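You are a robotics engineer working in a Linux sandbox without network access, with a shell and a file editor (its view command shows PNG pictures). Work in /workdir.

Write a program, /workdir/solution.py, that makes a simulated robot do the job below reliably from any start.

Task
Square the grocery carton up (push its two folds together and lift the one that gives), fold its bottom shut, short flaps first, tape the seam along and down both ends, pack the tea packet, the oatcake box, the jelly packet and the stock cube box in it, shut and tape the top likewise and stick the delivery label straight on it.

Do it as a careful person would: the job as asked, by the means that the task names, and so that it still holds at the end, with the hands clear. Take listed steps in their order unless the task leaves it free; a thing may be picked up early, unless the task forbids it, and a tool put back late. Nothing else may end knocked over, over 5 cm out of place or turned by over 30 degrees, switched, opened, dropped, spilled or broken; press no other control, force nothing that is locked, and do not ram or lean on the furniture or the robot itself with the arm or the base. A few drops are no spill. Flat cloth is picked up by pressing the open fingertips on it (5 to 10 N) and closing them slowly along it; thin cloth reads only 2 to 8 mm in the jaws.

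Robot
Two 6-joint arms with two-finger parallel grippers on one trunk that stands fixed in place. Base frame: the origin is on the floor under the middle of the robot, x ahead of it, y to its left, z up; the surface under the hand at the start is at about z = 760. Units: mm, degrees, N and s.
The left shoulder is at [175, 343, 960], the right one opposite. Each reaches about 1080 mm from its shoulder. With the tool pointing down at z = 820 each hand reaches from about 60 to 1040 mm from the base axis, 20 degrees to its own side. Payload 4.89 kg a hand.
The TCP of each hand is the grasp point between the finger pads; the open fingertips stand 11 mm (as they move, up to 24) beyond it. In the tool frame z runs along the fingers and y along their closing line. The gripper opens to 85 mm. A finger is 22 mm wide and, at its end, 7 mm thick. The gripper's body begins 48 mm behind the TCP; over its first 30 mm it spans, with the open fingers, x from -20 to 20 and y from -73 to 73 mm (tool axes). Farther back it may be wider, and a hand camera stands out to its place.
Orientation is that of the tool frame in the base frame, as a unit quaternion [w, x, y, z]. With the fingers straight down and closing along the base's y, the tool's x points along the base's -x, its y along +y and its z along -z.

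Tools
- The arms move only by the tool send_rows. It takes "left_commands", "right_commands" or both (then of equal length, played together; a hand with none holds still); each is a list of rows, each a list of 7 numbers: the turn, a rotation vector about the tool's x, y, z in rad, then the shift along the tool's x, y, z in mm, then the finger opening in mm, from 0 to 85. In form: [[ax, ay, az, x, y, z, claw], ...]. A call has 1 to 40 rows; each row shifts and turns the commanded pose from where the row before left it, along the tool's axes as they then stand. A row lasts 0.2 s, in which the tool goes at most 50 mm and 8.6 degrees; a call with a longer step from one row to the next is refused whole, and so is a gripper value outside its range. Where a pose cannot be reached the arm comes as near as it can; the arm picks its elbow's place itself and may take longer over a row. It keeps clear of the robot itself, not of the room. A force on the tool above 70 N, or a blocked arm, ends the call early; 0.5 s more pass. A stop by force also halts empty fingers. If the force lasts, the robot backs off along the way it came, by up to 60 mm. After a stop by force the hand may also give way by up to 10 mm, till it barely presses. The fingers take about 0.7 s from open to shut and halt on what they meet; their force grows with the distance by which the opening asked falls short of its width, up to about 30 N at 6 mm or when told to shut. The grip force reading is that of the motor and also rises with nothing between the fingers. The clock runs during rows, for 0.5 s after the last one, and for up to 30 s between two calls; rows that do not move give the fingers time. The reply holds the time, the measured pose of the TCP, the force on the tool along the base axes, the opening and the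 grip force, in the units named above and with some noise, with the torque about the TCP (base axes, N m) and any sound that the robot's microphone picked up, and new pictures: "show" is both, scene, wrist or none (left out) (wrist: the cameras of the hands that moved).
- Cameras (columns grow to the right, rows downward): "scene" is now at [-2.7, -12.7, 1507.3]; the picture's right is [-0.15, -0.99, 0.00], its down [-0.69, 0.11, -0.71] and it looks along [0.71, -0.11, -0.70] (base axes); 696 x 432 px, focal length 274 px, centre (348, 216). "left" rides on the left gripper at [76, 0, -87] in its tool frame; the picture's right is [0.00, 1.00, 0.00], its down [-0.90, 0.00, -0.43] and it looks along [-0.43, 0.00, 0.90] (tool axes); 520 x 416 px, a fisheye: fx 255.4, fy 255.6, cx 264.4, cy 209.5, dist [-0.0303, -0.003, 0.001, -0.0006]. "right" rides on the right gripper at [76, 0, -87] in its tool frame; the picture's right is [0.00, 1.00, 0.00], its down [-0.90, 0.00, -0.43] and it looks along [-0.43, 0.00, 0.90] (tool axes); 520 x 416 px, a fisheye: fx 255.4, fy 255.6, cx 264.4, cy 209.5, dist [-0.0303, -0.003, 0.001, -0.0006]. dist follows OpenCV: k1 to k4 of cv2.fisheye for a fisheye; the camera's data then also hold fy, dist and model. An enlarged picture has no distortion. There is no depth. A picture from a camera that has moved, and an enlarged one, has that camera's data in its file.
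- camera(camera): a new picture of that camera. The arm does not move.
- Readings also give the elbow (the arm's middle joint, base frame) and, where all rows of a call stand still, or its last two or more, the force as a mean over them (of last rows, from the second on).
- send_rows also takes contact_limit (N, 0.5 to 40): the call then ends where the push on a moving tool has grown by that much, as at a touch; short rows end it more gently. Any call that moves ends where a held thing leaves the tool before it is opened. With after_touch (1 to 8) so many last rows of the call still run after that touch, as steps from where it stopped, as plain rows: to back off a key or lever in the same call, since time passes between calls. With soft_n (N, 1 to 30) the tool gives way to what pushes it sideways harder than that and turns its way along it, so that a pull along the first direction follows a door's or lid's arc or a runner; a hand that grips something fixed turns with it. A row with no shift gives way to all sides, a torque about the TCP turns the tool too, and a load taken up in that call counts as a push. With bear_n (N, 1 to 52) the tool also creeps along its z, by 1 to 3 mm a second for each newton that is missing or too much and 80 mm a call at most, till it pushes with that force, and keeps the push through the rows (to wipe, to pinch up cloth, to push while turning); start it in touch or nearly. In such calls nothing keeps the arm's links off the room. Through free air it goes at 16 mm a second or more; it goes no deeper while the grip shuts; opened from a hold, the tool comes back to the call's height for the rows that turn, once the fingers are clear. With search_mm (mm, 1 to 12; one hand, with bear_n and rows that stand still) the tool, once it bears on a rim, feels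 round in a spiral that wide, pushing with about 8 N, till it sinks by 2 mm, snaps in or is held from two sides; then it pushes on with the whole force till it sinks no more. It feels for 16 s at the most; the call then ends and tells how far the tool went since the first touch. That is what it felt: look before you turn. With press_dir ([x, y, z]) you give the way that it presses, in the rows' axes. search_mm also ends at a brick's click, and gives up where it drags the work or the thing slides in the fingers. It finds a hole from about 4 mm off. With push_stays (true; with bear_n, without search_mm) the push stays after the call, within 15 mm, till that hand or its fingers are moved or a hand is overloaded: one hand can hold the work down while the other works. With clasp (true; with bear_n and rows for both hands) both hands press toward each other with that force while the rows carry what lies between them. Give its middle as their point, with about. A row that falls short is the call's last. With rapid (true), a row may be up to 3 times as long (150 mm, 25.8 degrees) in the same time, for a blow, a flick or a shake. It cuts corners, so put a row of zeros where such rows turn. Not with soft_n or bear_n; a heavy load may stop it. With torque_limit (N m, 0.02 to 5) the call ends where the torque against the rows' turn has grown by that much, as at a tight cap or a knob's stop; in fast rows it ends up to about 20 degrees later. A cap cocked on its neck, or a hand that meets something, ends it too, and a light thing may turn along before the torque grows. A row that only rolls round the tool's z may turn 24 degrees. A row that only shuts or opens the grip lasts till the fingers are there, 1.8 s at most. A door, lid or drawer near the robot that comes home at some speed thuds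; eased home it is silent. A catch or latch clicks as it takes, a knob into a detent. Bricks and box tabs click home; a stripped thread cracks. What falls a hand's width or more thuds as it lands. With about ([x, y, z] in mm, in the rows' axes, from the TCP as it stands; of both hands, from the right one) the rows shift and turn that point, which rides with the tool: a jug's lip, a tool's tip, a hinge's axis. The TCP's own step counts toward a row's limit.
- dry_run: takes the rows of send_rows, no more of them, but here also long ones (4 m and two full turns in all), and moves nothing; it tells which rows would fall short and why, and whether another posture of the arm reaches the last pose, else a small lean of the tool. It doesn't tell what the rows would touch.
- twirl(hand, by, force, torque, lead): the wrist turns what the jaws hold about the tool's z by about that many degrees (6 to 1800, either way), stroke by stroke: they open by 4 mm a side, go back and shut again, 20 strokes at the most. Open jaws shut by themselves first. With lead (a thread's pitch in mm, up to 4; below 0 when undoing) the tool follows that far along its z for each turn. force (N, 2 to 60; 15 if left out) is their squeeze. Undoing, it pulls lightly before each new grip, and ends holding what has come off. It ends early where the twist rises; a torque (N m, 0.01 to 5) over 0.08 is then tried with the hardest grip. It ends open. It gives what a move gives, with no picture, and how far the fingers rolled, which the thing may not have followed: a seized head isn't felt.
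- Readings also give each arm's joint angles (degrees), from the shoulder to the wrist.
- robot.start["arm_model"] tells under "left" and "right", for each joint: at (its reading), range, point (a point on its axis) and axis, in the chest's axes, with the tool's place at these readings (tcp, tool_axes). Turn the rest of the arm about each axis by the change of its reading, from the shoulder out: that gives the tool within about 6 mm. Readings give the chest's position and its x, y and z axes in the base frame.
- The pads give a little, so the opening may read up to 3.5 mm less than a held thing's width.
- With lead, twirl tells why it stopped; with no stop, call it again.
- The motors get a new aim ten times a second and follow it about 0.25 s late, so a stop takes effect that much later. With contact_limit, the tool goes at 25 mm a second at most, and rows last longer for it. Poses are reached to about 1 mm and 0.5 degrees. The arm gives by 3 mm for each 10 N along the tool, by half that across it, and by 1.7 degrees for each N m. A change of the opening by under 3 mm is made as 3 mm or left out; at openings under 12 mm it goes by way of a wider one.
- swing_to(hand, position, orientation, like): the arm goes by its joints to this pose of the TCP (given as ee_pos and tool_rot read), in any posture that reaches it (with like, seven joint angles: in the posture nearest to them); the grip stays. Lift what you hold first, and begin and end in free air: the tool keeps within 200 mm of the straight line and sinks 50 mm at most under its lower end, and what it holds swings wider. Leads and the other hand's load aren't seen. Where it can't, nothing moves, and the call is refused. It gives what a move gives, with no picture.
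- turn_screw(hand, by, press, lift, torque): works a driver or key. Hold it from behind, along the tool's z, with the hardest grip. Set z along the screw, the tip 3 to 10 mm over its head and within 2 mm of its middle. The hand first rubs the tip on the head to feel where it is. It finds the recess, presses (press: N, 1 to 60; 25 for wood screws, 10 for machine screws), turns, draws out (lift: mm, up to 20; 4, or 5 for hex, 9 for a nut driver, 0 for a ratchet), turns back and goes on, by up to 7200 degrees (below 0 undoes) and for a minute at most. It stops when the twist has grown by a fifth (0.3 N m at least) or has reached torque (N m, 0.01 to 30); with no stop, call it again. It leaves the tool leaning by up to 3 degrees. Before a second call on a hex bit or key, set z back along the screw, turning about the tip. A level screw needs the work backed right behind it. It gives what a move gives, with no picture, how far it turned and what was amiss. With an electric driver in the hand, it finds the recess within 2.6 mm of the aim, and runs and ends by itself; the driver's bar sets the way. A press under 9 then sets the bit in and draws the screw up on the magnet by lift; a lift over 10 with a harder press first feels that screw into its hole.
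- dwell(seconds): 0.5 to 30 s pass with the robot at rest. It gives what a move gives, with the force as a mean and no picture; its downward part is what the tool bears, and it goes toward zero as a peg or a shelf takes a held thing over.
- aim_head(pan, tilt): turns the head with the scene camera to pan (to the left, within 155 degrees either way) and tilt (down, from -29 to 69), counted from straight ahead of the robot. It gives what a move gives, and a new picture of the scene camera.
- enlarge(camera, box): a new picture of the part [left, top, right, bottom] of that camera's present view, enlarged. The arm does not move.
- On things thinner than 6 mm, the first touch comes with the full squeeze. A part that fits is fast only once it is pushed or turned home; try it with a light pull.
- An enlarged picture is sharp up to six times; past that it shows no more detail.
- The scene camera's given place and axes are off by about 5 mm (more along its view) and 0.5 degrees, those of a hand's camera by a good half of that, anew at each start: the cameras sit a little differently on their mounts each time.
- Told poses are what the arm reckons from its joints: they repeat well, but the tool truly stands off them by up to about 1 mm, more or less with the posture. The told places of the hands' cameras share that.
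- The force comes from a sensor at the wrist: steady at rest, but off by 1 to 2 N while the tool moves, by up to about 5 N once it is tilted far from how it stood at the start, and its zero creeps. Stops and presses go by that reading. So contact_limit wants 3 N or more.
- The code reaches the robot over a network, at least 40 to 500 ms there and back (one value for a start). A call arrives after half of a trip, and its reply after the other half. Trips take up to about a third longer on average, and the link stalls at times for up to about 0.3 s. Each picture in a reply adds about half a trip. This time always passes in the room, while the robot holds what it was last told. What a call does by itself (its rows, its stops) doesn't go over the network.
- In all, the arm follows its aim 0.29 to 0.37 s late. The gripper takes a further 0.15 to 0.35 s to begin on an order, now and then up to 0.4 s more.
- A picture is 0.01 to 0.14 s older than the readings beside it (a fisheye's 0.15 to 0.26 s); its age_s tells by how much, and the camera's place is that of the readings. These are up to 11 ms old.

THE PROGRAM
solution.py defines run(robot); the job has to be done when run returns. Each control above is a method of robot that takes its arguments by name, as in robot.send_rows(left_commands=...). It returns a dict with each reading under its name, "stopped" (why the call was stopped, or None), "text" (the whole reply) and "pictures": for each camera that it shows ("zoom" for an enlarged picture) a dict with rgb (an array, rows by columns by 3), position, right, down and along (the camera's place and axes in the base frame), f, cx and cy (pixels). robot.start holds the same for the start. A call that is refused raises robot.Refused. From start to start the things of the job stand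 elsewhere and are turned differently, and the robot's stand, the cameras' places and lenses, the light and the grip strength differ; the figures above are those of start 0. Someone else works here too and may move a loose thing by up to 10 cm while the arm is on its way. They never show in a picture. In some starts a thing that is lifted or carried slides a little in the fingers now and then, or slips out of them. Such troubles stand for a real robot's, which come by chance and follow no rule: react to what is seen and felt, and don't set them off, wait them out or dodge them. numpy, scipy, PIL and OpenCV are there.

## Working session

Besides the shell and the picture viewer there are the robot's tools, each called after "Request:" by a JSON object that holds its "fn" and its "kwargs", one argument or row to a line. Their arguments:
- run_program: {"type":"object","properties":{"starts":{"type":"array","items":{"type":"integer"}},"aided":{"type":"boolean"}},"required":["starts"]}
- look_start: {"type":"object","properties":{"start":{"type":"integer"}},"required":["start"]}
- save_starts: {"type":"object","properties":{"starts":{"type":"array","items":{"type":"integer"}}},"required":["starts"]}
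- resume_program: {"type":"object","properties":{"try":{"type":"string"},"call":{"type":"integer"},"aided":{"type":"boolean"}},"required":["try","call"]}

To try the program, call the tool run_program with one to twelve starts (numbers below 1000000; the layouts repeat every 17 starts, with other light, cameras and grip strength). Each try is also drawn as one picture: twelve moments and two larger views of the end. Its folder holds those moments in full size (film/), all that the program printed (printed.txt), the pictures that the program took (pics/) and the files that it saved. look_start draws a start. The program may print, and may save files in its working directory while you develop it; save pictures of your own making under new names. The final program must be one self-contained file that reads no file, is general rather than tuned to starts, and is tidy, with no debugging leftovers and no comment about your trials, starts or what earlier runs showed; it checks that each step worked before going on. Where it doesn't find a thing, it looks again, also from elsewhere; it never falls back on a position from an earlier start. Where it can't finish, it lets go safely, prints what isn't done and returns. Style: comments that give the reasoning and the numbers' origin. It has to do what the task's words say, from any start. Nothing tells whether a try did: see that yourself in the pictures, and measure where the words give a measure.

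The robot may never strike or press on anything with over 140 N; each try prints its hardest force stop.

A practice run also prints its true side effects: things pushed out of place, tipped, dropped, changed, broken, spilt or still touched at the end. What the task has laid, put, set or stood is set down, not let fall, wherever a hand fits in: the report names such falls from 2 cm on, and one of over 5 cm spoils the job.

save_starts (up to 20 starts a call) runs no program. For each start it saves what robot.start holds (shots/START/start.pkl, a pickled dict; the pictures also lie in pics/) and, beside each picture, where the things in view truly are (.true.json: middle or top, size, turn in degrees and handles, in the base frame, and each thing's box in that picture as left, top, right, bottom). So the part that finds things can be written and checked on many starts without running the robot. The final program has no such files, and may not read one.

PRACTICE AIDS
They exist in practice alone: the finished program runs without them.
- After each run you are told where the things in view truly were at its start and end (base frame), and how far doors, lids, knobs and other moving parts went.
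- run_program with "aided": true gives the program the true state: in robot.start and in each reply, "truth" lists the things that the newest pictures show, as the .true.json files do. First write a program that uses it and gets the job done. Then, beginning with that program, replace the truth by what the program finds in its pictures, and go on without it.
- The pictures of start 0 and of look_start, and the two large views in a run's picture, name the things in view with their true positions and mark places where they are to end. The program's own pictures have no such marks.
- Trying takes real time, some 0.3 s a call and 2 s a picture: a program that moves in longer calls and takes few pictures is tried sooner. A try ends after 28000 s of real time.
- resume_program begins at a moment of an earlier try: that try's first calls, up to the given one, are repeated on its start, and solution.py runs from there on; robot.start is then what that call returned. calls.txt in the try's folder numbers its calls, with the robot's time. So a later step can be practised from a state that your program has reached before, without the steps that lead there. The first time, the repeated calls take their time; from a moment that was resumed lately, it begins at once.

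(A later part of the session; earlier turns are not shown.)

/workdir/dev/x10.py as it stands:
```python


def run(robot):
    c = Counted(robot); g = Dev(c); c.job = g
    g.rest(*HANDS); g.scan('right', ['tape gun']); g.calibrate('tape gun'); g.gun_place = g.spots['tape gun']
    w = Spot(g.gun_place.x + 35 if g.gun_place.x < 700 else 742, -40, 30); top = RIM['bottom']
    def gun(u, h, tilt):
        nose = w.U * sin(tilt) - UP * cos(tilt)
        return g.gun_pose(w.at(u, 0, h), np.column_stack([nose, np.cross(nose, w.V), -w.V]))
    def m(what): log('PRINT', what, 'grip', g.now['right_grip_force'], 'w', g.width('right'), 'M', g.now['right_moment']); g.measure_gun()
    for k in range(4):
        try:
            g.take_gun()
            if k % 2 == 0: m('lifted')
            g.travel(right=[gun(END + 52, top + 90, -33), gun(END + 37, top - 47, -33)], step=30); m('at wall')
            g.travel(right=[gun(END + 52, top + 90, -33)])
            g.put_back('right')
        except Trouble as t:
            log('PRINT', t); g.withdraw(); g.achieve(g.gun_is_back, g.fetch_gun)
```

```bash
cd /workdir; for r in runs/086*; do echo $r; grep -E "PRINT|GUN" $r/log.txt | sed 's/ err .*//' | cut -c1-120 | paste -sd' ' | sed 's/PRINT/\n/g; s/  */ /g'; done
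```

```text
runs/086_start119017
 GUN turn 19.7 grip [-185.6 33.5 5.6] 
 lifted grip 23.4 w 22.0 M [0.04, 0.4, 0.0] GUN turn 21.0 grip [-185.9 33.9 7.2] 
 at wall grip 24.3 w 22.0 M [-0.04, -0.12, -0.07] GUN turn 24.4 grip [-187.7 34.2 5.9] GUN turn 27.8 grip [-188.7 33.9 7. ] GUN turn 19.9 grip [-185.5 33.7 6.4] 
 at wall grip 24.1 w 22.0 M [-0.11, -0.01, -0.11] GUN turn 46.3 grip [-195.5 34.2 20. ] GUN turn 46.5 grip [-195.1 33.6 20.2] GUN turn 19.8 grip [-185. 33.7 5.9] 
 lifted grip 23.9 w 22.0 M [-0.03, 0.36, -0.01] GUN turn 47.2 grip [-193.2 33.8 3.3] 
 at wall grip 23.6 w 22.0 M [0.04, -0.31, -0.21] GUN turn 47.0 grip [-194.2 34.5 2.4] GUN turn 47.2 grip [-193.2 33.4 2.5] GUN turn 20.0 grip [-185.2 33.9 5.9] 
 the tape gun slipped out of the fingers
runs/086_start153001
 GUN turn 19.5 grip [-187.1 33.7 10. ] 
 lifted grip 23.5 w 22.1 M [-0.1, 0.28, -0.01] GUN turn 19.9 grip [-187.1 33.7 7.7] 
 at wall grip 23.6 w 22.1 M [-0.35, 0.46, 0.45] GUN turn 23.4 grip [-188.3 32.5 6.4] GUN turn 23.7 grip [-188.8 33.6 7.1] GUN turn 19.9 grip [-187.2 33.1 9.9] 
 at wall grip 24.2 w 22.1 M [-0.41, 0.52, 0.46] GUN turn 20.3 grip [-187.4 32.9 6.8] GUN turn 20.3 grip [-187.7 33.5 7.4] GUN turn 19.7 grip [-187.6 33.4 9.5] 
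 lifted grip 24.0 w 22.1 M [-0.08, 0.31, -0.01] GUN turn 20.0 grip [-187.7 33.5 7. ] 
 at wall grip 23.5 w 22.1 M [-0.35, 0.45, 0.52] GUN turn 20.7 grip [-188. 32.8 6.1] GUN turn 20.9 grip [-188.5 33.6 6.9] GUN turn 19.7 grip [-187.6 33.9 9.1] 
 at wall grip 24.1 w 22.1 M [-0.42, 0.72, 0.49] GUN turn 63.5 grip [-204.8 31.9 25.9] GUN turn 62.7 grip [-205.2 32.9 26.4]
runs/086_start391297
 GUN turn 19.8 grip [-187.8 32.5 9.5] 
 lifted grip 23.1 w 22.1 M [-0.05, 0.24, -0.02] GUN turn 21.3 grip [-188.2 33.3 7.3] 
 at wall grip 23.3 w 22.1 M [0.0, -0.18, -0.01] GUN turn 22.6 grip [-191. 32.2 6.4] GUN turn 47.0 grip [-199.2 32.7 1.8] GUN turn 20.1 grip [-187. 33.2 9.6] 
 at wall grip 22.7 w 22.1 M [0.03, -0.24, -0.07] GUN turn 21.2 grip [-186.7 32.4 7.6] GUN turn 47.5 grip [-201. 33. 3.1] GUN turn 19.8 grip [-188.3 32.9 9. ] 
 lifted grip 22.4 w 22.1 M [-0.02, 0.21, -0.01] GUN turn 46.0 grip [-196.2 32.8 1.8] 
 at wall grip 22.7 w 22.1 M [0.07, -0.11, 0.08] GUN turn 46.0 grip [-195. 32.3 2.2] GUN turn 50.0 grip [-197.7 32.9 4.8] GUN turn 20.1 grip [-187.8 33.4 9.6] 
 at wall grip 22.6 w 22.1 M [-0.08, -0.06, 0.02] GUN turn 21.0 grip [-187.8 32.7 8.8] GUN turn 21.0 grip [-188.6 32.9 8.4]
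runs/086_start70006
 GUN turn 20.2 grip [-188.2 33.9 7.4] 
 lifted grip 23.8 w 22.0 M [-0.34, 0.23, -0.13] GUN turn 21.8 grip [-189.1 33.9 6.6] 
 at wall grip 23.6 w 22.0 M [-0.22, 0.03, -0.24] GUN turn 35.2 grip [-193.2 35.1 4. ] GUN turn 46.8 grip [-195.7 34.5 1.6] GUN turn 20.2 grip [-187.3 34.6 8.9] 
 at wall grip 24.4 w 22.0 M [-0.19, -0.03, -0.3] GUN turn 20.7 grip [-188. 35.8 8.1] GUN turn 20.5 grip [-187.6 34.1 8.4] GUN turn 20.3 grip [-187.9 34.2 7.5] 
 lifted grip 23.4 w 22.0 M [-0.37, 0.31, -0.13] GUN turn 21.1 grip [-187.9 34.4 6.6] 
 at wall grip 23.9 w 22.0 M [-0.14, -0.08, -0.3] GUN turn 21.4 grip [-189. 35.8 6.6] GUN turn 24.4 grip [-189.6 34.1 6.4] GUN turn 20.2 grip [-188.3 33.8 7.2] 
 at wall grip 23.6 w 22.0 M [-0.3, 0.13, -0.36] GUN turn 46.5 grip [-196.2 35. 1.3] GUN turn 46.7 grip [-195.4 34. 1.2]
```

```bash
cd /workdir/dev; ls; wc -l core.py sizes.py sight.py eyes.py job.py main.py x10.py dbg.py; cat mk.sh; ls /workdir/runs | tail -5
```

```text
all.sh
clear.py
cmp.py
core.py
dbg.py
ev.py
eyes.py
eyes0.py
fake.py
fk.py
geo.py
job.py
lay.py
log.sh
main.py
mk.sh
mont.py
old
orth.py
ortho.py
pk.py
pv.py
r0.py
rec.sh
res.sh
sight.py
sizes.py
sum.sh
t1.py
t10.py
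t11.py
t12.py
t13.py
t14.py
t15.py
t16.py
t17.py
t18.py
t19.py
t2.py
t20.py
t21.py
t22.py
t23.py
t24.py
t25.py
t26.py
t27.py
t3.py
t4.py
t5.py
t6.py
t7.py
t8.py
t9.py
x1.py
x10.py
x2.py
x3.py
x4.py
x5.py
x6.py
x7.py
x8.py
x9.py
zm.py
   332 core.py
    23 sizes.py
   361 sight.py
   148 eyes.py
   842 job.py
     9 main.py
    19 x10.py
   132 dbg.py
  1866 total
#!/bin/bash
# usage: mk.sh file...   -> solution.py
cd /workdir/dev; cat "$@" > ../solution.py; python3 -m py_compile ../solution.py
085_start799543
086_start119017
086_start153001
086_start391297
086_start70006
```

```bash
cd /workdir/dev; cat core.py sizes.py main.py
```

```text
"""Make up a flat grocery carton, pack it, tape it and label it.

The carton is opened and squared where it lies, then turned over by three quarter turns: bottom up, on its side,
upright. Things are found with the hands' cameras, by fitting their edges and colours; what a picture can't tell to
a millimetre is felt. Each step is checked by a look, and tried again from that look if it didn't work.
Units are mm, degrees and N.
"""
import math
import re
from collections import namedtuple
from contextlib import suppress

import cv2
import numpy as np
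from scipy.optimize import least_squares
from scipy.spatial.transform import Rotation

HANDS = ("left", "right")
SIDE = {"left": -1.0, "right": 1.0}
UP = np.array([0.0, 0.0, 1.0])
TABLE = 760.0  # the height of the work surface, as the task gives it
FINGER = 11.0  # half the width of a finger


class Trouble(Exception):
    """A step did not go as it should."""


# ---------------------------------------------------------------- geometry

def sin(degrees):
    return math.sin(math.radians(degrees))


def cos(degrees):
    return math.cos(math.radians(degrees))


def vec(*a):
    return np.array(a, float)


def unit(v):
    v = np.asarray(v, float)
    return v / np.linalg.norm(v)


def turn(axis, degrees):
    """The matrix of a turn about an axis."""
    return Rotation.from_rotvec(unit(axis) * math.radians(degrees)).as_matrix()


def turn_between(Ra, Rb):
    """The rotation vector, in Ra's axes, that takes Ra to Rb."""
    return Rotation.from_matrix(Ra.T @ Rb).as_rotvec()


def blend(a, b, t):
    """The pose that lies the fraction t of the way from pose a to pose b."""
    return a[0] + (b[0] - a[0]) * t, a[1] @ Rotation.from_rotvec(turn_between(a[1], b[1]) * t).as_matrix()


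def shifted(pose, by):
    return (pose[0] + by, *pose[1:])


def frame(along, camera):
    """The tool orientation with the fingers along one direction and the camera as near to another side as can be."""
    z = unit(along)
    y = unit(np.cross(z, camera))
    return np.column_stack([np.cross(y, z), y, z])


def tip_reach(opening):
    """How far the fingertips stand beyond the TCP: 11 mm open, 24 mm shut, on the arc of the 57 mm finger links."""
    return 24.0 - 56.9 + math.sqrt(57.15 ** 2 - (opening / 2 - 5.2) ** 2)


class Spot:
    """A level frame on the table: u to the right, v away from the robot (at the heading), h up."""

    def __init__(self, x, y, heading):
        self.x, self.y, self.heading = float(x), float(y), float(heading)
        self.V = vec(cos(heading), sin(heading), 0)
        self.U = np.cross(self.V, UP)
        self.axes = np.column_stack([self.U, self.V, UP])

    def at(self, u, v, h):
        return vec(self.x, self.y, TABLE) + self.axes @ vec(u, v, h)

    def local(self, point):
        return self.axes.T @ (point - self.at(0, 0, 0))

    def moved(self, u=0.0, v=0.0, by=0.0):
        """The frame shifted along its own axes, then turned to the left."""
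        return Spot(*self.at(u, v, 0)[:2], self.heading + by)

    def towards(self, other, t):
        return Spot(self.x + (other.x - self.x) * t, self.y + (other.y - self.y) * t, self.heading + (other.heading - self.heading) * t)

    def apart(self, other):
        return math.hypot(other.x - self.x, other.y - self.y)

    def tip(self, point, along, camera, opening, corner=(0.0, 0.0)):
        """The pose that puts a point of the fingertips' end face (corner, in tool x and y) at a place of this frame."""
        R = self.axes @ frame(along, camera)
        return self.at(*point) - R @ vec(*corner, tip_reach(opening)), R, opening


# ---------------------------------------------------------------- arms

class Arm:
    """Forward and inverse kinematics from the model that the robot gives at the start."""

    def __init__(self, start, hand):
        model = start["arm_model"][hand]
        chest = np.array(start["chest position"], float)
        # The readings list seven joints; the one without an axis doesn't exist on these arms.
        self.live = [i for i, a in enumerate(model["axis"]) if np.linalg.norm(a) > 0.5]
        self.at = np.array(model["at"], float)[self.live]
        self.range = np.array(model["range"], float)[self.live]
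        self.point = np.array(model["point"], float)[self.live] + chest
        self.axis = np.array([unit(model["axis"][i]) for i in self.live])
        self.tcp = np.array(model["tcp"], float) + chest
        self.tool = Rotation.from_matrix(np.array(model["tool_axes"], float).T).as_matrix()

    def forward(self, q):
        """The tool's place and orientation, and each joint's point and axis."""
        turns = Rotation.from_rotvec(self.axis * np.radians(q - self.at)[:, None]).as_matrix()
        R, t = np.eye(3), np.zeros(3)
        points, axes = [], []
        for p, a, Ri in zip(self.point, self.axis, turns):
            points.append(R @ p + t)
            axes.append(R @ a)
            t = t + R @ (p - Ri @ p)
            R = R @ Ri
        return R @ self.tcp + t, R @ self.tool, np.array(points), np.array(axes)

    def follow(self, pose, q):
        """The joint angles for a pose near to the posture q, or None; 300 mm weigh as much as one radian."""
        q = np.array(q, float)
        for _ in range(60):
            p, R, points, axes = self.forward(q)
            error = np.r_[(pose[0] - p) / 300, R @ turn_between(R, pose[1])]
            if np.linalg.norm(error) < 1e-3:
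                return q
            J = np.vstack([np.cross(axes, p - points).T / 300, axes.T])
            # Damped least squares, in steps of at most 0.3 rad, so that the arm stays in its posture.
            step = np.linalg.solve(J.T @ J + 1e-4 * np.eye(6), J.T @ error)
            q += np.degrees(step * min(1.0, 0.3 / np.abs(step).max()))
        return None

    def posture(self, pose):
        """The elbow-up joint angles for a pose, or None. The roll is left to the end, since only the last joint makes it."""
        q = vec(0, 30, 90, 120, 90, 0)  # elbow up and bent square, fingers down
        p, R = self.forward(q)[:2]
        swung = Rotation.align_vectors([pose[1][:, 2]], [R[:, 2]])[0].as_matrix() @ R
        for t in np.linspace(0.2, 1, 5):
            q = self.follow(blend((p, R), (pose[0], swung), t), q)
            if q is None:
                return None
        q[5] += math.degrees(turn_between(swung, pose[1]) @ swung.T @ self.forward(q)[3][5])
        q[5] = (q[5] + 180) % 360 - 180
        return q

    def reaches(self, pose):
        """Whether the arm gets there with some room at each joint's end and without its elbow stretched."""
        q = self.posture(pose)
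        return q is not None and q[2] > 25 and bool(np.all((q > self.range[:, 0] + 4) & (q < self.range[:, 1] - 4)))


class Rig:
    """Moves the hands through poses (position, orientation[, opening]) given in the base frame."""

    def __init__(self, robot):
        self.robot = robot
        self.now = robot.start
        self.arm = {h: Arm(robot.start, h) for h in HANDS}
        # Rows are steps from the commanded pose, which lies beyond the measured one while a hand presses.
        self.aim = {h: self.pose(h) for h in HANDS}
        self.opening = {h: min(85.0, self.width(h)) for h in HANDS}
        self.carries = {}  # the name of what each hand holds
        self.zero = {h: np.zeros(3) for h in HANDS}  # the force reading without a touch

    def pose(self, hand):
        w, x, y, z = self.now[hand + "_tool_rot"]
        return np.array(self.now[hand + "_ee_pos"], float), Rotation.from_quat([x, y, z, w]).as_matrix()

    def force(self, hand):
        return np.array(self.now[hand + "_ft_force"], float)

    def width(self, hand):
        return float(self.now[hand + "_width"])

    def settle(self, hands=HANDS):
        """Take the measured poses as the commanded ones: right in free air and after a stop."""
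        for hand in hands:
            self.aim[hand] = self.pose(hand)

    def subdivide(self, paths, step, spin):
        """Each hand's poses row by row; the hands reach their n-th waypoints together."""
        last = {h: (*self.aim[h], self.opening[h]) for h in paths}
        rows = {h: [] for h in paths}
        for k in range(max(map(len, paths.values()))):
            goals = {h: (*path[min(k, len(path) - 1)], last[h][2])[:3] for h, path in paths.items()}
            count = max(max(np.linalg.norm(goals[h][0] - last[h][0]) / step,
                            math.degrees(np.linalg.norm(turn_between(last[h][1], goals[h][1]))) / spin) for h in paths)
            count = max(1, math.ceil(count - 1e-6))
            for h in paths:
                rows[h] += [(*blend(last[h], goals[h], i / count), goals[h][2]) for i in range(1, count + 1)]
            last = goals
        return rows

    def send(self, poses, **options):
        """One call of send_rows, with each pose given as a step from the one before."""
        commands = {}
        for hand, path in poses.items():
            commands[hand + "_commands"] = rows = []
            for p, R, opening in path:
                p0, R0 = self.aim[hand]
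                rows.append([*turn_between(R0, R).tolist(), *(R0.T @ (p - p0)).tolist(), float(opening)])
                self.aim[hand], self.opening[hand] = (p, R), opening
        self.now = self.robot.send_rows(**commands, **options)

    def move(self, left=(), right=(), step=45.0, spin=8.0, **options):
        """Play the hands' waypoints together. True if a touch ended the move (only with contact_limit).

        A row goes at most `step` mm and `spin` degrees (the robot allows 50 and 8.6), and a call takes 40 rows.
        A waypoint given several times is a pause of 0.2 s for each repeat, in which the lagging arm catches up.
        """
        paths = {h: list(path) for h, path in zip(HANDS, (left, right)) if len(path)}
        while all(paths.values()):
            poses = self.subdivide(paths, step, spin)
            self.send({h: rows[:40] for h, rows in poses.items()}, **options)
            stop, done = self.now["stopped"], 40
            if stop or "out of reach" in self.now["text"]:
                # A stop makes the robot forget what both hands were told, so a resting hand's push has to be given anew.
                resting = {h: [self.aim[h]] * len(poses[next(iter(poses))]) for h in HANDS}
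                poses = {**resting, **poses}
                self.settle()
                if not stop:
                    raise Trouble("an arm could not reach where it had to go")
                let_go = re.search(r"row (\d+) \((left|right) hand\): the held thing left", stop)
                if not let_go:
                    if "contact_limit" in options:
                        return True
                    raise Trouble("an arm met something on its way")
                # The robot also reports this when two open fingers just lift off a surface.
                if let_go[2] in self.carries:
                    raise Trouble("the %s slipped out of the fingers" % self.carries.pop(let_go[2]))
                done = int(let_go[1]) - 1
            paths = {h: rows[done:] for h, rows in poses.items()}
        return False

    def joints(self, hand, pose):
        q = self.arm[hand].posture(pose)
        if q is None:
            raise Trouble("a place is out of the %s arm's reach" % hand)
        return q

    def route(self, hand, waypoints):
        """Straight lines through the waypoints, with the turns that the joints would make, so that none runs out."""
        arm, path = self.arm[hand], []
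        last, q0 = self.aim[hand], np.array(self.now[hand + "_joint angles"], float)[arm.live]
        for goal in waypoints:
            q1 = self.joints(hand, goal)
            for t in (0.25, 0.5, 0.75):
                path.append((last[0] + (goal[0] - last[0]) * t, arm.forward(q0 + (q1 - q0) * t)[1], *goal[2:]))
            path.append(goal)
            last, q0 = goal, q1
        return path

    def travel(self, left=(), right=(), **options):
        """A move through free air, which ends at rest."""
        ways = {h: way for h, way in zip(HANDS, (left, right)) if len(way)}
        self.settle(ways)
        return self.move(**{h: self.route(h, way) + [way[-1]] for h, way in ways.items()}, **options)

    def together(self, pairs, **options):
        """Move through a list of (left, right) waypoints."""
        left, right = zip(*pairs)
        return self.move(left=left, right=right, **options)

    def here(self, hand, by=(0, 0, 0), opening=None):
        """The hand's commanded pose, shifted."""
        return self.aim[hand][0] + by, self.aim[hand][1], self.opening[hand] if opening is None else opening

    def grip(self, **openings):
        """Set the fingers and wait for them: they start up to 0.75 s late."""
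        self.move(**{h: [self.here(h, opening=o)] * 4 for h, o in openings.items()})

    def touch(self, hand, by, limit=4.0, step=2.0):
        """Feel along a line. How far the hand went until it touched, or None. The force sensor needs a limit of 3 N or more."""
        start = self.pose(hand)[0]
        if self.move(**{hand: [self.here(hand, by)]}, step=step, contact_limit=limit):
            return float((self.pose(hand)[0] - start) @ unit(by))
        return None

    def tare(self, hand):
        """Note what the force sensor reads in free air: its zero shifts as the tool tilts."""
        self.move(**{hand: [self.here(hand)] * 3})
        self.zero[hand] = self.force(hand)

    def push(self, hand, direction):
        return float((self.zero[hand] - self.force(hand)) @ direction)

    def bear(self, hand, direction, newtons, most=12.0):
        """Creep along a direction until the hand pushes with that force; how far it went.

        Unlike a touch this stops nothing, so the other hand keeps its own push. Arm and fingers give by about 0.5 mm a newton.
        """
        went, nearly = 0.0, 0
        for _ in range(14):
            lack = newtons - self.push(hand, direction)
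            # Two steps close most of any gap. If a third is needed, the grip itself gives, and two thirds of the force must do.
            nearly += abs(lack) < newtons / 3
            if -newtons / 3 < lack < (newtons / 8 if nearly < 3 else newtons / 3):
                return went
            step = float(np.clip(lack * 0.5, -3, max(3, 0.3 * newtons)))
            went += step
            if went > most:
                break
            self.move(**{hand: [self.here(hand, direction * step)] * 4})
        raise Trouble("the %s hand found nothing to press on" % hand)

    def stroke(self, hand, by, direction, newtons, stage):
        """Slide or roll along a surface, and mend the push after every stage; how far it crept."""
        count, crept = math.ceil(np.linalg.norm(by) / stage), self.bear(hand, direction, newtons, 8)
        for _ in range(count):
            self.move(**{hand: [self.here(hand, by / count)] * 3}, step=4)
            crept += self.bear(hand, direction, newtons, 8)
        return crept


# ---------------------------------------------------------------- the things' measured sizes

# The carton: inside length and width, height of a wall, depth of a flap, thickness of the board.
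# Its frame has u along its length and its origin in the middle of the side that lies on the table.
LENGTH, WIDTH, WALL, FLAP, BOARD = 240.0, 170.0, 101.0, 86.0, 3.5
END, FLANK = LENGTH / 2 + BOARD, WIDTH / 2 + BOARD  # the outer faces of the short and the long walls
# The heights of the walls' middle and upper rim while the bottom (it stands on its open top flaps) or the top faces up.
MIDDLE = {"bottom": WALL / 2 + FLAP - 0.5, "top": WALL / 2 + BOARD / 2}
RIM = {end: middle + WALL / 2 for end, middle in MIDDLE.items()}
# The goods, in the order of the task: length, width, height. They lie in a row along the middle of a tray.
GOODS = {"tea packet": (110, 52, 40), "oatcake box": (115, 50, 40), "jelly packet": (85, 54, 28), "stock cube box": (75, 48, 26)}
TRAY_FLOOR, TRAY_WIDTH = 4.0, 170.0
# The label's width and length, and the height at which its feeder offers it.
LABEL, FEEDER = (76.0, 114.0), 75.0
# The tape's width, the radius of the gun's roller, and the height of the roller's middle while the gun lies on its side.
TAPE, ROLLER, GUN_HEIGHT = 48.0, 12.5, 29.0
# Places on the gun, from the middle of its roller: towards the nose, towards the roll, and up as it lies on its side.
HUB, HUB_RADIUS, ROLL_RADIUS = vec(-106, 61, 26), 37.0, 54.0
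HANDLE, HANDLE_WIDTH, HANDLE_END = vec(-230, 34, 16), 21.0, -294.0
# The slope of the gun while it stands on its roller and its roll: that of the line that touches both.
STANDING = 49.0


def run(robot):
    job = Job(robot)
    steps = job.steps()
    while steps and job.achieve(*steps[0][1:]):
        steps.pop(0)
    job.withdraw()
    print("Not done: " + ", ".join(step[0] for step in steps) if steps else "The carton is packed, taped and labelled.")
```

```bash
cd /workdir/dev; sed -n 1,420p job.py
```

```text
# ---------------------------------------------------------------- the job

TRIES = 4  # for each step
# The gun's weight twists it in the fingers, so they take the handle as near to the roll as they fit, leaning away from
# it by 20 degrees, and 7 mm above its middle to stay off the table. The camera is on the side of the roll and sees it.
GUN_GRIP = vec(-188, 33, 7)
GUN_TO_TOOL = frame((sin(20), 0, -cos(20)), (1, 0, 0))
# A fallen gun is taken this far from its handle's end: long enough for a look's error and for its creep as it swings
# down, and short enough to pass under the palm, which is 48 mm behind the TCP.
GUN_STUB = 34.0
# The open gripper (146 mm) fits into the carton only on its middle line. So the goods go on two stacks along that line,
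# 80 and 54 mm high under a lid at 90, each 15 mm from its end wall.
STACK = {"tea packet": -48.0, "oatcake box": -48.0, "jelly packet": 62.0, "stock cube box": 62.0}
# A good is taken this far off its middle, with the camera on that side: in the carton, the side away from the end wall.
GOOD_OFFSET = 12.0
# The side on which the left hand's camera has room over the tray: away from the carton, and with the last joint off its end.
ROOMY = vec(-0.3, 1, 0)
# The leaflet shows the label along one long flap, lapping over the tape: v of its middle, with 4 mm left to the edge.
LABEL_AT = -46.0
LABEL_PINCH = 13.0  # how much of the label the fingers take: the feeder's peel bar is 18 mm in


def bite(high):
    """How far the open fingertips go down a good's sides: as far as they stay above the tray's rim and the knuckles above the next good."""
    return min(24.0, high - 12.0)


class Job(Eyes):
    """The steps of the task. Heights h count from the table; u and v are those of the carton unless said otherwise."""

    def __init__(self, robot):
        super().__init__(robot)
        self.work = self.near = None  # where the carton is folded and taped, and where it is turned over
        self.taken = {}  # for each hand: the pose and opening with which it took what it holds
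        self.gun_in_hand = None  # the roller's place and the gun's axes in the tool frame
        self.gun_rest = None  # the same in the base frame, as it lay
        self.gun_place, self.gun_astray = None, False  # where the gun was first found, and whether it may be elsewhere
        self.hub_error = None
        self.packed = []
        self.spare, self.good_astray = None, False  # the tray's near end, and whether the good in turn may have fallen

    def steps(self):
        """Each step's name, the look that tells whether it is done, and the work."""
        def becomes(before, after):
            return lambda: self.see_carton(before, after) == after

        def close(end):
            return [("fold the %s flaps" % end, becomes(end + " open", end + " ajar"), lambda: self.fold_flaps(end)),
                    ("tape the " + end, lambda: self.is_taped(end), lambda: self.tape(end))]

        gun_back = ("put the tape gun back", self.gun_is_back, self.fetch_gun)
        return [("find the things", lambda: self.work is not None, self.survey),
                ("open the carton", becomes("flat", "skewed"), self.open_tube),
                ("square the carton", becomes("skewed", "square"), self.overbend),
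                ("stand the carton bottom up", becomes("square", "bottom open"), self.stand_bottom_up),
                *close("bottom"), gun_back,
                ("tip the carton on its side", becomes("bottom shut", "on its side"),
                 lambda: self.tip_over(MIDDLE["bottom"], FLANK, "on its side")),
                ("stand the carton upright", becomes("on its side", "top open"), lambda: self.tip_over(FLANK, MIDDLE["top"], "top open")),
                *[("pack the " + name, lambda name=name: self.is_packed(name), lambda name=name: self.pack(name)) for name in GOODS],
                *close("top"),
                ("stick the label on", self.is_labelled, self.stick_label), gun_back]

    def achieve(self, done, work):
        """Look, work and look again until a step is done; False if it won't be."""
        for tries in range(TRIES + 1):
            try:
                if done():
                    return True
                if tries < TRIES:
                    work()
            except (Trouble, self.robot.Refused) as trouble:
                print("Trouble:", trouble)
                if not self.withdraw():
                    break
        return False

    def withdraw(self):
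        """Set the carton down, put back what else the hands hold, and park them; False if they can't get clear."""
        for _ in range(TRIES):
            try:
                self.settle()
                if "carton" in self.carries.values():
                    self.carries = {}
                    self.together([[self.here(h, -UP * 60) for h in HANDS]], step=3, contact_limit=4)
                low = [h for h in HANDS if self.aim[h][0][2] < TABLE + CRUISE]
                self.grip(**{h: self.opening[h] if h in self.carries else np.clip(self.width(h) + 12, 30, 85) for h in HANDS})
                for hand in low:
                    ahead = self.gun_in_hand[1][:, 0] if self.carries.get(hand) == "tape gun" else vec(0, 0, 1)
                    # Back out by more than a finger's length, along the fingers or the gun, as far as there is room.
                    with suppress(Trouble):
                        self.move(**{hand: [self.here(hand, -self.aim[hand][1] @ ahead * 55)]}, step=10)
                self.rest(*[h for h in HANDS if h not in self.carries])
                for hand in list(self.carries):
                    self.put_back(hand)
                self.rest(*HANDS)
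                return True
            except (Trouble, self.robot.Refused) as trouble:
                print("Trouble:", trouble)
        return False

    def take(self, hand, name, opening):
        """Note what the hand has just gripped, and how to put it back."""
        self.carries[hand], self.taken[hand] = name, (*self.pose(hand), opening)

    def put_back(self, hand):
        """Set a thing down where it was taken, by feel over the last 22 mm, since it may have slid in the fingers."""
        (place, R, opening), feel = self.taken[hand], 22
        self.fly(hand, (place + UP * 200, R))
        if self.carries[hand] == "tape gun":
            # The gun is long: if it has turned in the fingers, the hand has to lean so that it lands flat.
            # If that can't be seen, the hand feels its way down from where a hanging nose is still clear of the table.
            try:
                self.measure_gun()
                place, R, _ = self.gun_pose(*self.gun_rest)
            except Trouble:
                feel = 120
        self.travel(**{hand: [(place + UP * feel, R)]}, step=25)
        self.touch(hand, -UP * (feel + 8), 7)
        if self.carries.pop(hand) == "tape gun":
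            self.gun_astray = feel > 22
        self.grip(**{hand: opening})
        self.move(**{hand: [self.here(hand, UP * 100)]})

    def survey(self):
        self.rest(*HANDS)
        self.scan("left", GOODS)
        nearest = min(GOODS, key=lambda name: self.spots[name].x)
        self.calibrate(nearest)
        self.spare = Spot(self.spots[nearest].x, self.spots[nearest].y, 0)
        self.scan("right", ("tape gun", "label"))
        self.calibrate("tape gun")
        self.gun_place = self.spots["tape gun"]
        # The search for the carton begins beside the tray.
        x, y = np.median([(self.spots[name].x, self.spots[name].y) for name in GOODS], axis=0)
        self.carton = Spot(x, y - 250, 0)
        # The work is done between the shoulders, on the part of the table that the flat carton frees: 60 mm short of the
        # tray's middle, which keeps the wrists off the leaflet behind, and within the 742 mm at which the right arm still
        # gets over the far flaps. Turned by 30 degrees, the carton can be held from beyond the gun's path without the
        # arms crossing; it is turned over square to the robot, where both wrists have the same room.
        self.work = Spot(min(x - 60, 742), -40, 30)
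        self.near = Spot(self.work.x - 25, self.work.y + 5, 0)

    # ------------------------------------------------------------ squaring

    def open_tube(self):
        """Push the flat carton's two folds together and lift the one that gives: the right one, which lies on top."""
        # The left hand needs 42 mm between the tray and the fold.
        row = np.median([self.carton.local(self.spots[name].at(0, 0, 0))[0] for name in GOODS])
        lack = row + TRAY_WIDTH / 2 + 42 + LENGTH / 2
        if lack > 2:
            self.slide_flat(lack)
            self.see_carton("flat")
        c = self.carton
        self.rest(*HANDS)

        # A finger's flat side would clamp both layers of a fold and lock it, so only an edge may push, at the height of
        # the crease. With the outer edge on the table, leans of 7 and 25 degrees put the inner one at 3 and 9 mm.
        def stop(u, h=0.0, lean=7.0):
            return c.tip((u - 2 * FINGER * cos(lean), -27, h), (sin(lean), 0, -cos(lean)), (-1, 0, 0), 30, (FINGER, 0))

        def push(u, h=0.0):
            return c.tip((u, -27, h + 2 * FINGER * sin(25)), (-sin(25), 0, -cos(25)), (-1, 0, 0), 30, (FINGER, 0))

        left, right = -LENGTH / 2 - 6, LENGTH / 2 + WIDTH + 8
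        self.travel(left=[stop(left, 200), stop(left, 30)], right=[push(right, 200), push(right, 30)])
        self.settle()
        self.move(left=[stop(left, 18)] * 2, right=[push(right, 18)] * 2)
        for hand in HANDS:
            went = self.touch(hand, -UP * 22, 3)
            # A finger that lands on the carton stops at least a board's thickness early.
            if went is None or went < 15.5:
                raise Trouble("a finger did not reach the table beside the carton's fold")
        if self.touch("right", -c.U * 30, 5) is None:
            raise Trouble("the fingers did not find the carton's folds")
        left_at, right_at = self.aim["left"][0] - stop(0)[0], self.aim["right"][0] - push(0)[0]

        def folds(angle):
            """The right fold on its arc, with the end walls at this angle."""
            # The left hand does the first 90 mm of the closing: that moves the carton clear of the tray for the overbend.
            shift = min(90.0, WIDTH * (1 - cos(angle)))
            # Nearly flat, the carton gives only to about 10 N, which is 9.5 mm of the two arms' give.
            squeeze = np.interp(angle, [12, 30], [9.5, 2])
            # The left hand leans out of the way of the rising wall.
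            lean = np.interp(angle, [20, 50, 95], [7, 12, 30])
            rise = WIDTH * (sin(angle) - sin(2)) + np.interp(angle, [2, 10], [0, 3])
            return (shifted(stop(shift, 0, lean), left_at),
                    shifted(push(shift - squeeze - WIDTH * (1 - cos(angle)), rise), right_at))

        self.together([folds(2)] * 3)
        for angles in (np.arange(3, 21), np.arange(24, 101, 4)):
            if self.together([folds(a) for a in angles], step=10, contact_limit=20):
                raise Trouble("the carton did not give")
        self.carton, self.state = c.moved(u=90 - 6), "skewed"
        # The tube springs most of the way back; the finger goes with it, so that it doesn't snap.
        arc = [self.here("right", WIDTH * (c.U * (cos(a) - cos(100)) + UP * (sin(a) - sin(100)))) for a in range(96, 47, -4)]
        self.move(right=arc, step=12)
        self.move(right=[self.here("right", c.U * 35 - UP * 10)], step=4)
        self.move(left=[self.here("left", -c.U * 10), self.here("left", -c.U * 20 + UP * 200)],
                  right=[self.here("right", c.U * 10), self.here("right", c.U * 10 + UP * 120)])

    def slide_flat(self, by):
        """Slide the flat carton to the right under both hands' fingertips; 3 mm past the touch presses with about 7 N."""
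        c = self.carton
        poses = [c.tip((u, 0, 30), -UP, (0, -1, 0), 60) for u in (-70, 230)]
        self.travel(left=[shifted(poses[0], UP * 150), poses[0]], right=[shifted(poses[1], UP * 150), poses[1]])
        for hand in HANDS:
            if self.touch(hand, -UP * 30, 4, 3) is None:
                raise Trouble("the flat carton is not under the fingers")
        press = -UP * 3
        way = [press] * 2 + [press + c.U * (by + 1)] * 3 + [c.U * by + UP * 10]
        self.together([[self.here(h, d) for h in HANDS] for d in way], step=6)
        self.together([[self.here(h, UP * 150) for h in HANDS]])
        self.carton = c.moved(u=by)

    def overbend(self):
        """Bend the tube on past square, to the 135 degrees that its creases allow, so that it springs back to about square."""
        c = self.carton
        self.rest(*HANDS)

        def pin(v, h):
            """The left hand holds the lowest flap down from the robot's side, laid back under the sweep of the upper one."""
            return c.tip((20, v, h), (0, sin(50), -cos(50)), (0, -1, 0), 50, (FINGER, 0))

        def wall(angle, gap=0.0):
            """The right hand pushes the upper fold while that overhangs, and then the wall itself, 20 mm from the fold."""
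            if angle < 90:
                u, h = WIDTH * cos(angle) + BOARD * sin(angle), WIDTH * sin(angle) - 20
            else:
                u, h = (WIDTH - 20) * cos(angle) + BOARD * sin(angle), (WIDTH - 20) * sin(angle) - BOARD * cos(angle)
            return c.tip((LENGTH / 2 + u + gap, 0, BOARD + h), -UP, (-1, 0, 0), 50, (FINGER, 0))

        edge, beside = -WALL / 2 - FLAP, wall(self.skew, 25)
        self.travel(left=[pin(edge - 65, 150), pin(edge - 30, 12)], right=[shifted(beside, UP * 150), beside])
        self.move(left=[pin(edge + 9, 12)] * 2)
        if self.touch("left", -UP * 15) is None:
            raise Trouble("the fingers did not find the flap to hold the carton by")
        self.move(left=[self.here("left", -UP * 5)] * 2)
        self.move(right=[wall(a) for a in np.linspace(self.skew, 126, 18)], step=12)
        # Slowly into the creases' stop; the last 5 degrees are the arm's own give.
        self.move(right=[wall(a) for a in (130, 134, 138, 140, 140, 140)], step=4)
        self.state = "square"
        self.move(right=[wall(a) for a in np.linspace(130, 56, 16)], step=12)
        self.move(left=[self.here("left", UP * 25), self.here("left", UP * 40 - c.V * 80), self.here("left", UP * 250 - c.V * 80)],
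                  right=[self.here("right", c.U * 20), self.here("right", c.U * 40 + UP * 80), self.here("right", c.U * 40 + UP * 160)])

    # ------------------------------------------------------------ turning it over

    def roll(self, hold, start, before, after):
        """Lift the held carton, turn its near side up on the way to its near place, and lower it till it stands.

        `before` and `after` are the heights of its middle, so its lowest edge keeps the same gap all the way: 22 mm,
        enough for the arms' lag and for the carton's sag, and little to fall should it slip.
        """
        def between(t, clear):
            spot = start.towards(self.near, t)
            return hold(spot.at(0, 0, before * cos(90 * t) + after * sin(90 * t) + clear), spot.axes @ turn((1, 0, 0), -90 * t))

        self.carries = dict.fromkeys(HANDS, "carton")
        self.together([between(0, 22)], step=6)
        self.together([between(t, 22) for t in np.linspace(0, 1, 19)[1:]] + [between(1, 10)] * 3, step=15)
        if not self.together([between(1, -8)], step=2, contact_limit=4):
            raise Trouble("the carton did not come to stand on the table")
        self.carries, self.carton = {}, self.near

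    def stand_bottom_up(self):
        """An open tube would fold between two hands, so each pinches one of the short bottom flaps, which point at the robot."""
        c, skew = self.carton, self.skew
        self.rest(*HANDS)

        def pinch(middle, axes, skew=90.0, back=0.0, opening=0.0):
            # The TCP is 15 mm in from the flap's edge. 22 mm above its middle and tilted by 11 degrees, the wrists clear the table.
            along, out = vec(cos(skew), 0, sin(skew)), vec(sin(skew), 0, -cos(skew))
            R = axes @ frame(vec(0, cos(11), 0) - along * sin(11), -along)
            grip = along * 22 - vec(0, WALL / 2 + FLAP - 14.5 + back, 0)
            return [(middle + axes @ (SIDE[h] * (vec(LENGTH / 2, 0, 0) + out * BOARD / 2) + grip), R, opening) for h in HANDS]

        middle = c.at(WIDTH / 2 * cos(skew), 0, BOARD + WIDTH / 2 * sin(skew))
        before = pinch(middle, c.axes, skew, 50, 44)
        above = [(p + UP * 150, turn(c.U, -35) @ R, o) for p, R, o in before]
        self.travel(left=[above[0], before[0]], right=[above[1], before[1]])
        self.settle()
        if self.together([pinch(middle, c.axes, skew, 0, 44)], step=5, contact_limit=8):
            raise Trouble("a finger met the edge of a flap")
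        self.grip(left=0, right=0)
        if not all(map(self.pinches_board, HANDS)):
            raise Trouble("a short flap is not between the fingers")
        # Off the table, the hands take out what is left of the skew.
        self.carries = dict.fromkeys(HANDS, "carton")
        self.together([pinch(middle + UP * 12, c.axes, skew), pinch(middle + UP * 22, c.axes)], step=5)
        self.roll(pinch, Spot(*middle[:2], c.heading), FLANK, MIDDLE["bottom"])
        self.state = "bottom open"
        self.grip(left=40, right=40)
        self.together([[self.here(h, UP * 55) for h in HANDS]])

    def pinches_board(self, hand):
        return BOARD - 2 < self.width(hand) < BOARD + 2.5

    def over_ends(self):
        """The hands' poses above the carton's ends, on the way to and from a clasp."""
        c = self.carton
        return [(c.at(SIDE[h] * (END + 70), -50, 290), c.axes @ frame((-SIDE[h] * 0.4, 0.4, -1), (SIDE[h], 0, 0)), 70) for h in HANDS]

    def clasp(self, height, slant):
        """Take the carton between both hands by its end walls. Gives the function from a pose of it to the hands' poses.

        The fingers point `slant` degrees from straight down towards the far side. They lean in by 30 degrees, so that
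        only their tips touch, and are 70 mm open, so that the carton can't swing between them.
        """
        c = self.carton
        self.rest(*HANDS)

        def hold(middle, axes, reach):
            poses = []
            for hand in HANDS:
                out = vec(SIDE[hand], 0, 0)
                R = axes @ frame(vec(0, sin(slant), -cos(slant)) * cos(30) - out * sin(30), out)
                poses.append((middle + axes @ out * reach - R @ vec(-FINGER, 0, tip_reach(70)), R, 70))
            return poses

        middle = c.at(0, 0, height)
        beside = hold(middle, c.axes, END + 15)
        self.travel(**{h: [above, shifted(pose, SIDE[h] * c.U * 30 + UP * 70), pose]
                       for h, above, pose in zip(HANDS, self.over_ends(), beside)})
        self.settle()
        if not self.together([hold(middle, c.axes, END - 8)], step=2, contact_limit=4):
            raise Trouble("the carton is not between the hands")
        closed = (self.aim["right"][0] - beside[1][0] - self.aim["left"][0] + beside[0][0]) @ c.U
        # Each hand had 15 mm to go; a look errs by less than 6.
        if closed / 2 > -9:
            raise Trouble("a hand met the carton too early")
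        # 3.5 mm past the touch is about 10 N a side: several times the carton's weight, and far from crushing it.
        reach = END + 15 + closed / 2 - 3.5
        self.together([hold(middle, c.axes, reach)] * 3, step=2)
        return lambda at, axes: hold(at, axes, reach)

    def unclasp(self):
        out = self.carton.U
        self.together([[self.here(h, SIDE[h] * out * 15) for h in HANDS]] * 2, step=5)
        self.together([[self.here(h, SIDE[h] * out * 25 + UP * 60) for h in HANDS], self.over_ends()])

    def slide_to(self, goal, height):
        """Slide the standing carton to a place, unless it is as near to it as the arms' reach has room for."""
        start = self.carton
        if start.apart(goal) > 12 or abs(start.heading - goal.heading) > 4:
            hold = self.clasp(height, 15)
            way = [start.towards(goal, t) for t in (*np.linspace(0, 1, 9)[1:], 1)]
            self.together([hold(spot.at(0, 0, height), spot.axes) for spot in way], step=12)
            self.carton = goal
            self.unclasp()
            self.see_carton(self.state)

    def tip_over(self, before, after, state):
        """A quarter turn. The hands begin 12 degrees short of level, so that they end about straight down."""
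        self.slide_to(self.near, before)
        self.roll(self.clasp(before, 78), self.carton, before, after)
        self.state = state
        self.unclasp()

    # ------------------------------------------------------------ folding

    def fold_flaps(self, end):
        """Fold the short flaps in and the long ones over them. Angles count from upright; 90 is shut.

        A crease springs back by about half its bend. A short flap that stands up again would jam a long one, so the
        short ones are held down until a long one lies over them.
        """
        self.slide_to(self.work, MIDDLE[end])
        c, rim = self.carton, RIM[end]

        def against(out, aside, angle, far, along, camera, opening=0.0, gap=0.0):
            """A fingertip on the outer face of the flap on the side `out`, `aside` from its middle and `far` from its crease."""
            out, R = vec(*out, 0), frame(along, camera)
            # The short flaps are creased a board's thickness lower, to lie under the long ones.
            crease = out * (vec(END, FLANK, 0) - BOARD / 2) + np.abs(np.cross(out, UP)) * aside + UP * (rim - BOARD * abs(out[0]))
            up, normal = UP * cos(angle) - out * sin(angle), out * cos(angle) + UP * sin(angle)
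            # A fingertip is 7 mm thick: half of that if one finger pushes, all of it for two shut ones.
            half = 3.5 if opening else 7.0
            clear = BOARD / 2 + gap + FINGER * abs(normal @ R[:, 0]) + half * abs(normal @ R[:, 1])
            finger = (opening / 2 + 3.5) * np.sign(out @ R[:, 1]) if opening else 0.0
            return c.tip(crease + up * far + normal * clear, along, camera, opening, (0, finger))

        def crease(angle, gap=0.0):
            """Both short flaps at once and at their middles: the pushes cancel, so the carton neither slides nor shears."""
            return [against((s, 0), 0, angle, 66, (-s * sin(20), 0, -cos(20)), (s, 0, 0), 60, gap) for s in (-1, 1)]

        def shorts(angle):
            """The left hand takes its flap down first. The right one follows, wide open, so that it ends with one finger
            on each flap's tip (they are 68 mm apart), on the near side, where the far long flap won't meet it."""
            lead, far = np.interp(angle, [35, 65], [35, 95]), np.interp(angle, [60, 90], [68, END - BOARD / 2 - (85 + 7) / 2])
            return (against((-1, 0), 40, lead, 58, (sin(30), 0, -cos(30)), (0, 1, 0)),
                    against((1, 0), -48, angle, far, (0, -sin(10), -cos(10)), (0, -1, 0), 85))

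        def pinch(angle, back=0.0, opening=0.0):
            """The far long flap, pinched at its left end: a push from one side alone would slide the carton."""
            up = vec(0, -sin(angle), cos(angle))
            R = c.axes @ frame(vec(cos(25), 0, 0) - up * sin(25), -up)
            return c.at(*(vec(14 - LENGTH / 2 - back, FLANK - BOARD / 2, rim) + up * 62)), R, opening

        def long(hand, angle, gap=0.0):
            """The right hand on the near long flap, the left on the far one, each on its own half and leaning to its own side."""
            side = SIDE[hand]
            far = np.interp(angle, [0, 60], [74, 58])
            return against((0, -side), side * 55, angle, far, (-side * sin(30), 0, -cos(30)), (0, -1, 0), gap=gap)

        def press_down(hand, since):
            """To 7 degrees past shut, which is the arm's give at the 10 N or so that close the flap."""
            outside = long(hand, since, 15)
            self.travel(**{hand: [shifted(outside, UP * 50), outside]})
            if self.move(**{hand: [long(hand, a) for a in np.linspace(since, 97, 17)]}, step=5, contact_limit=18):
                raise Trouble("a long flap jammed")

        # A flap folds at about 5 N; three times that means that something is in its way.
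        left, right = crease(0, 15)
        self.travel(left=[shifted(left, UP * 45), left], right=[shifted(right, UP * 45), right])
        self.settle()
        if self.together([crease(a) for a in [*np.linspace(0, 98, 26), 98]], step=6, contact_limit=16):
            raise Trouble("the short flaps jammed")
```

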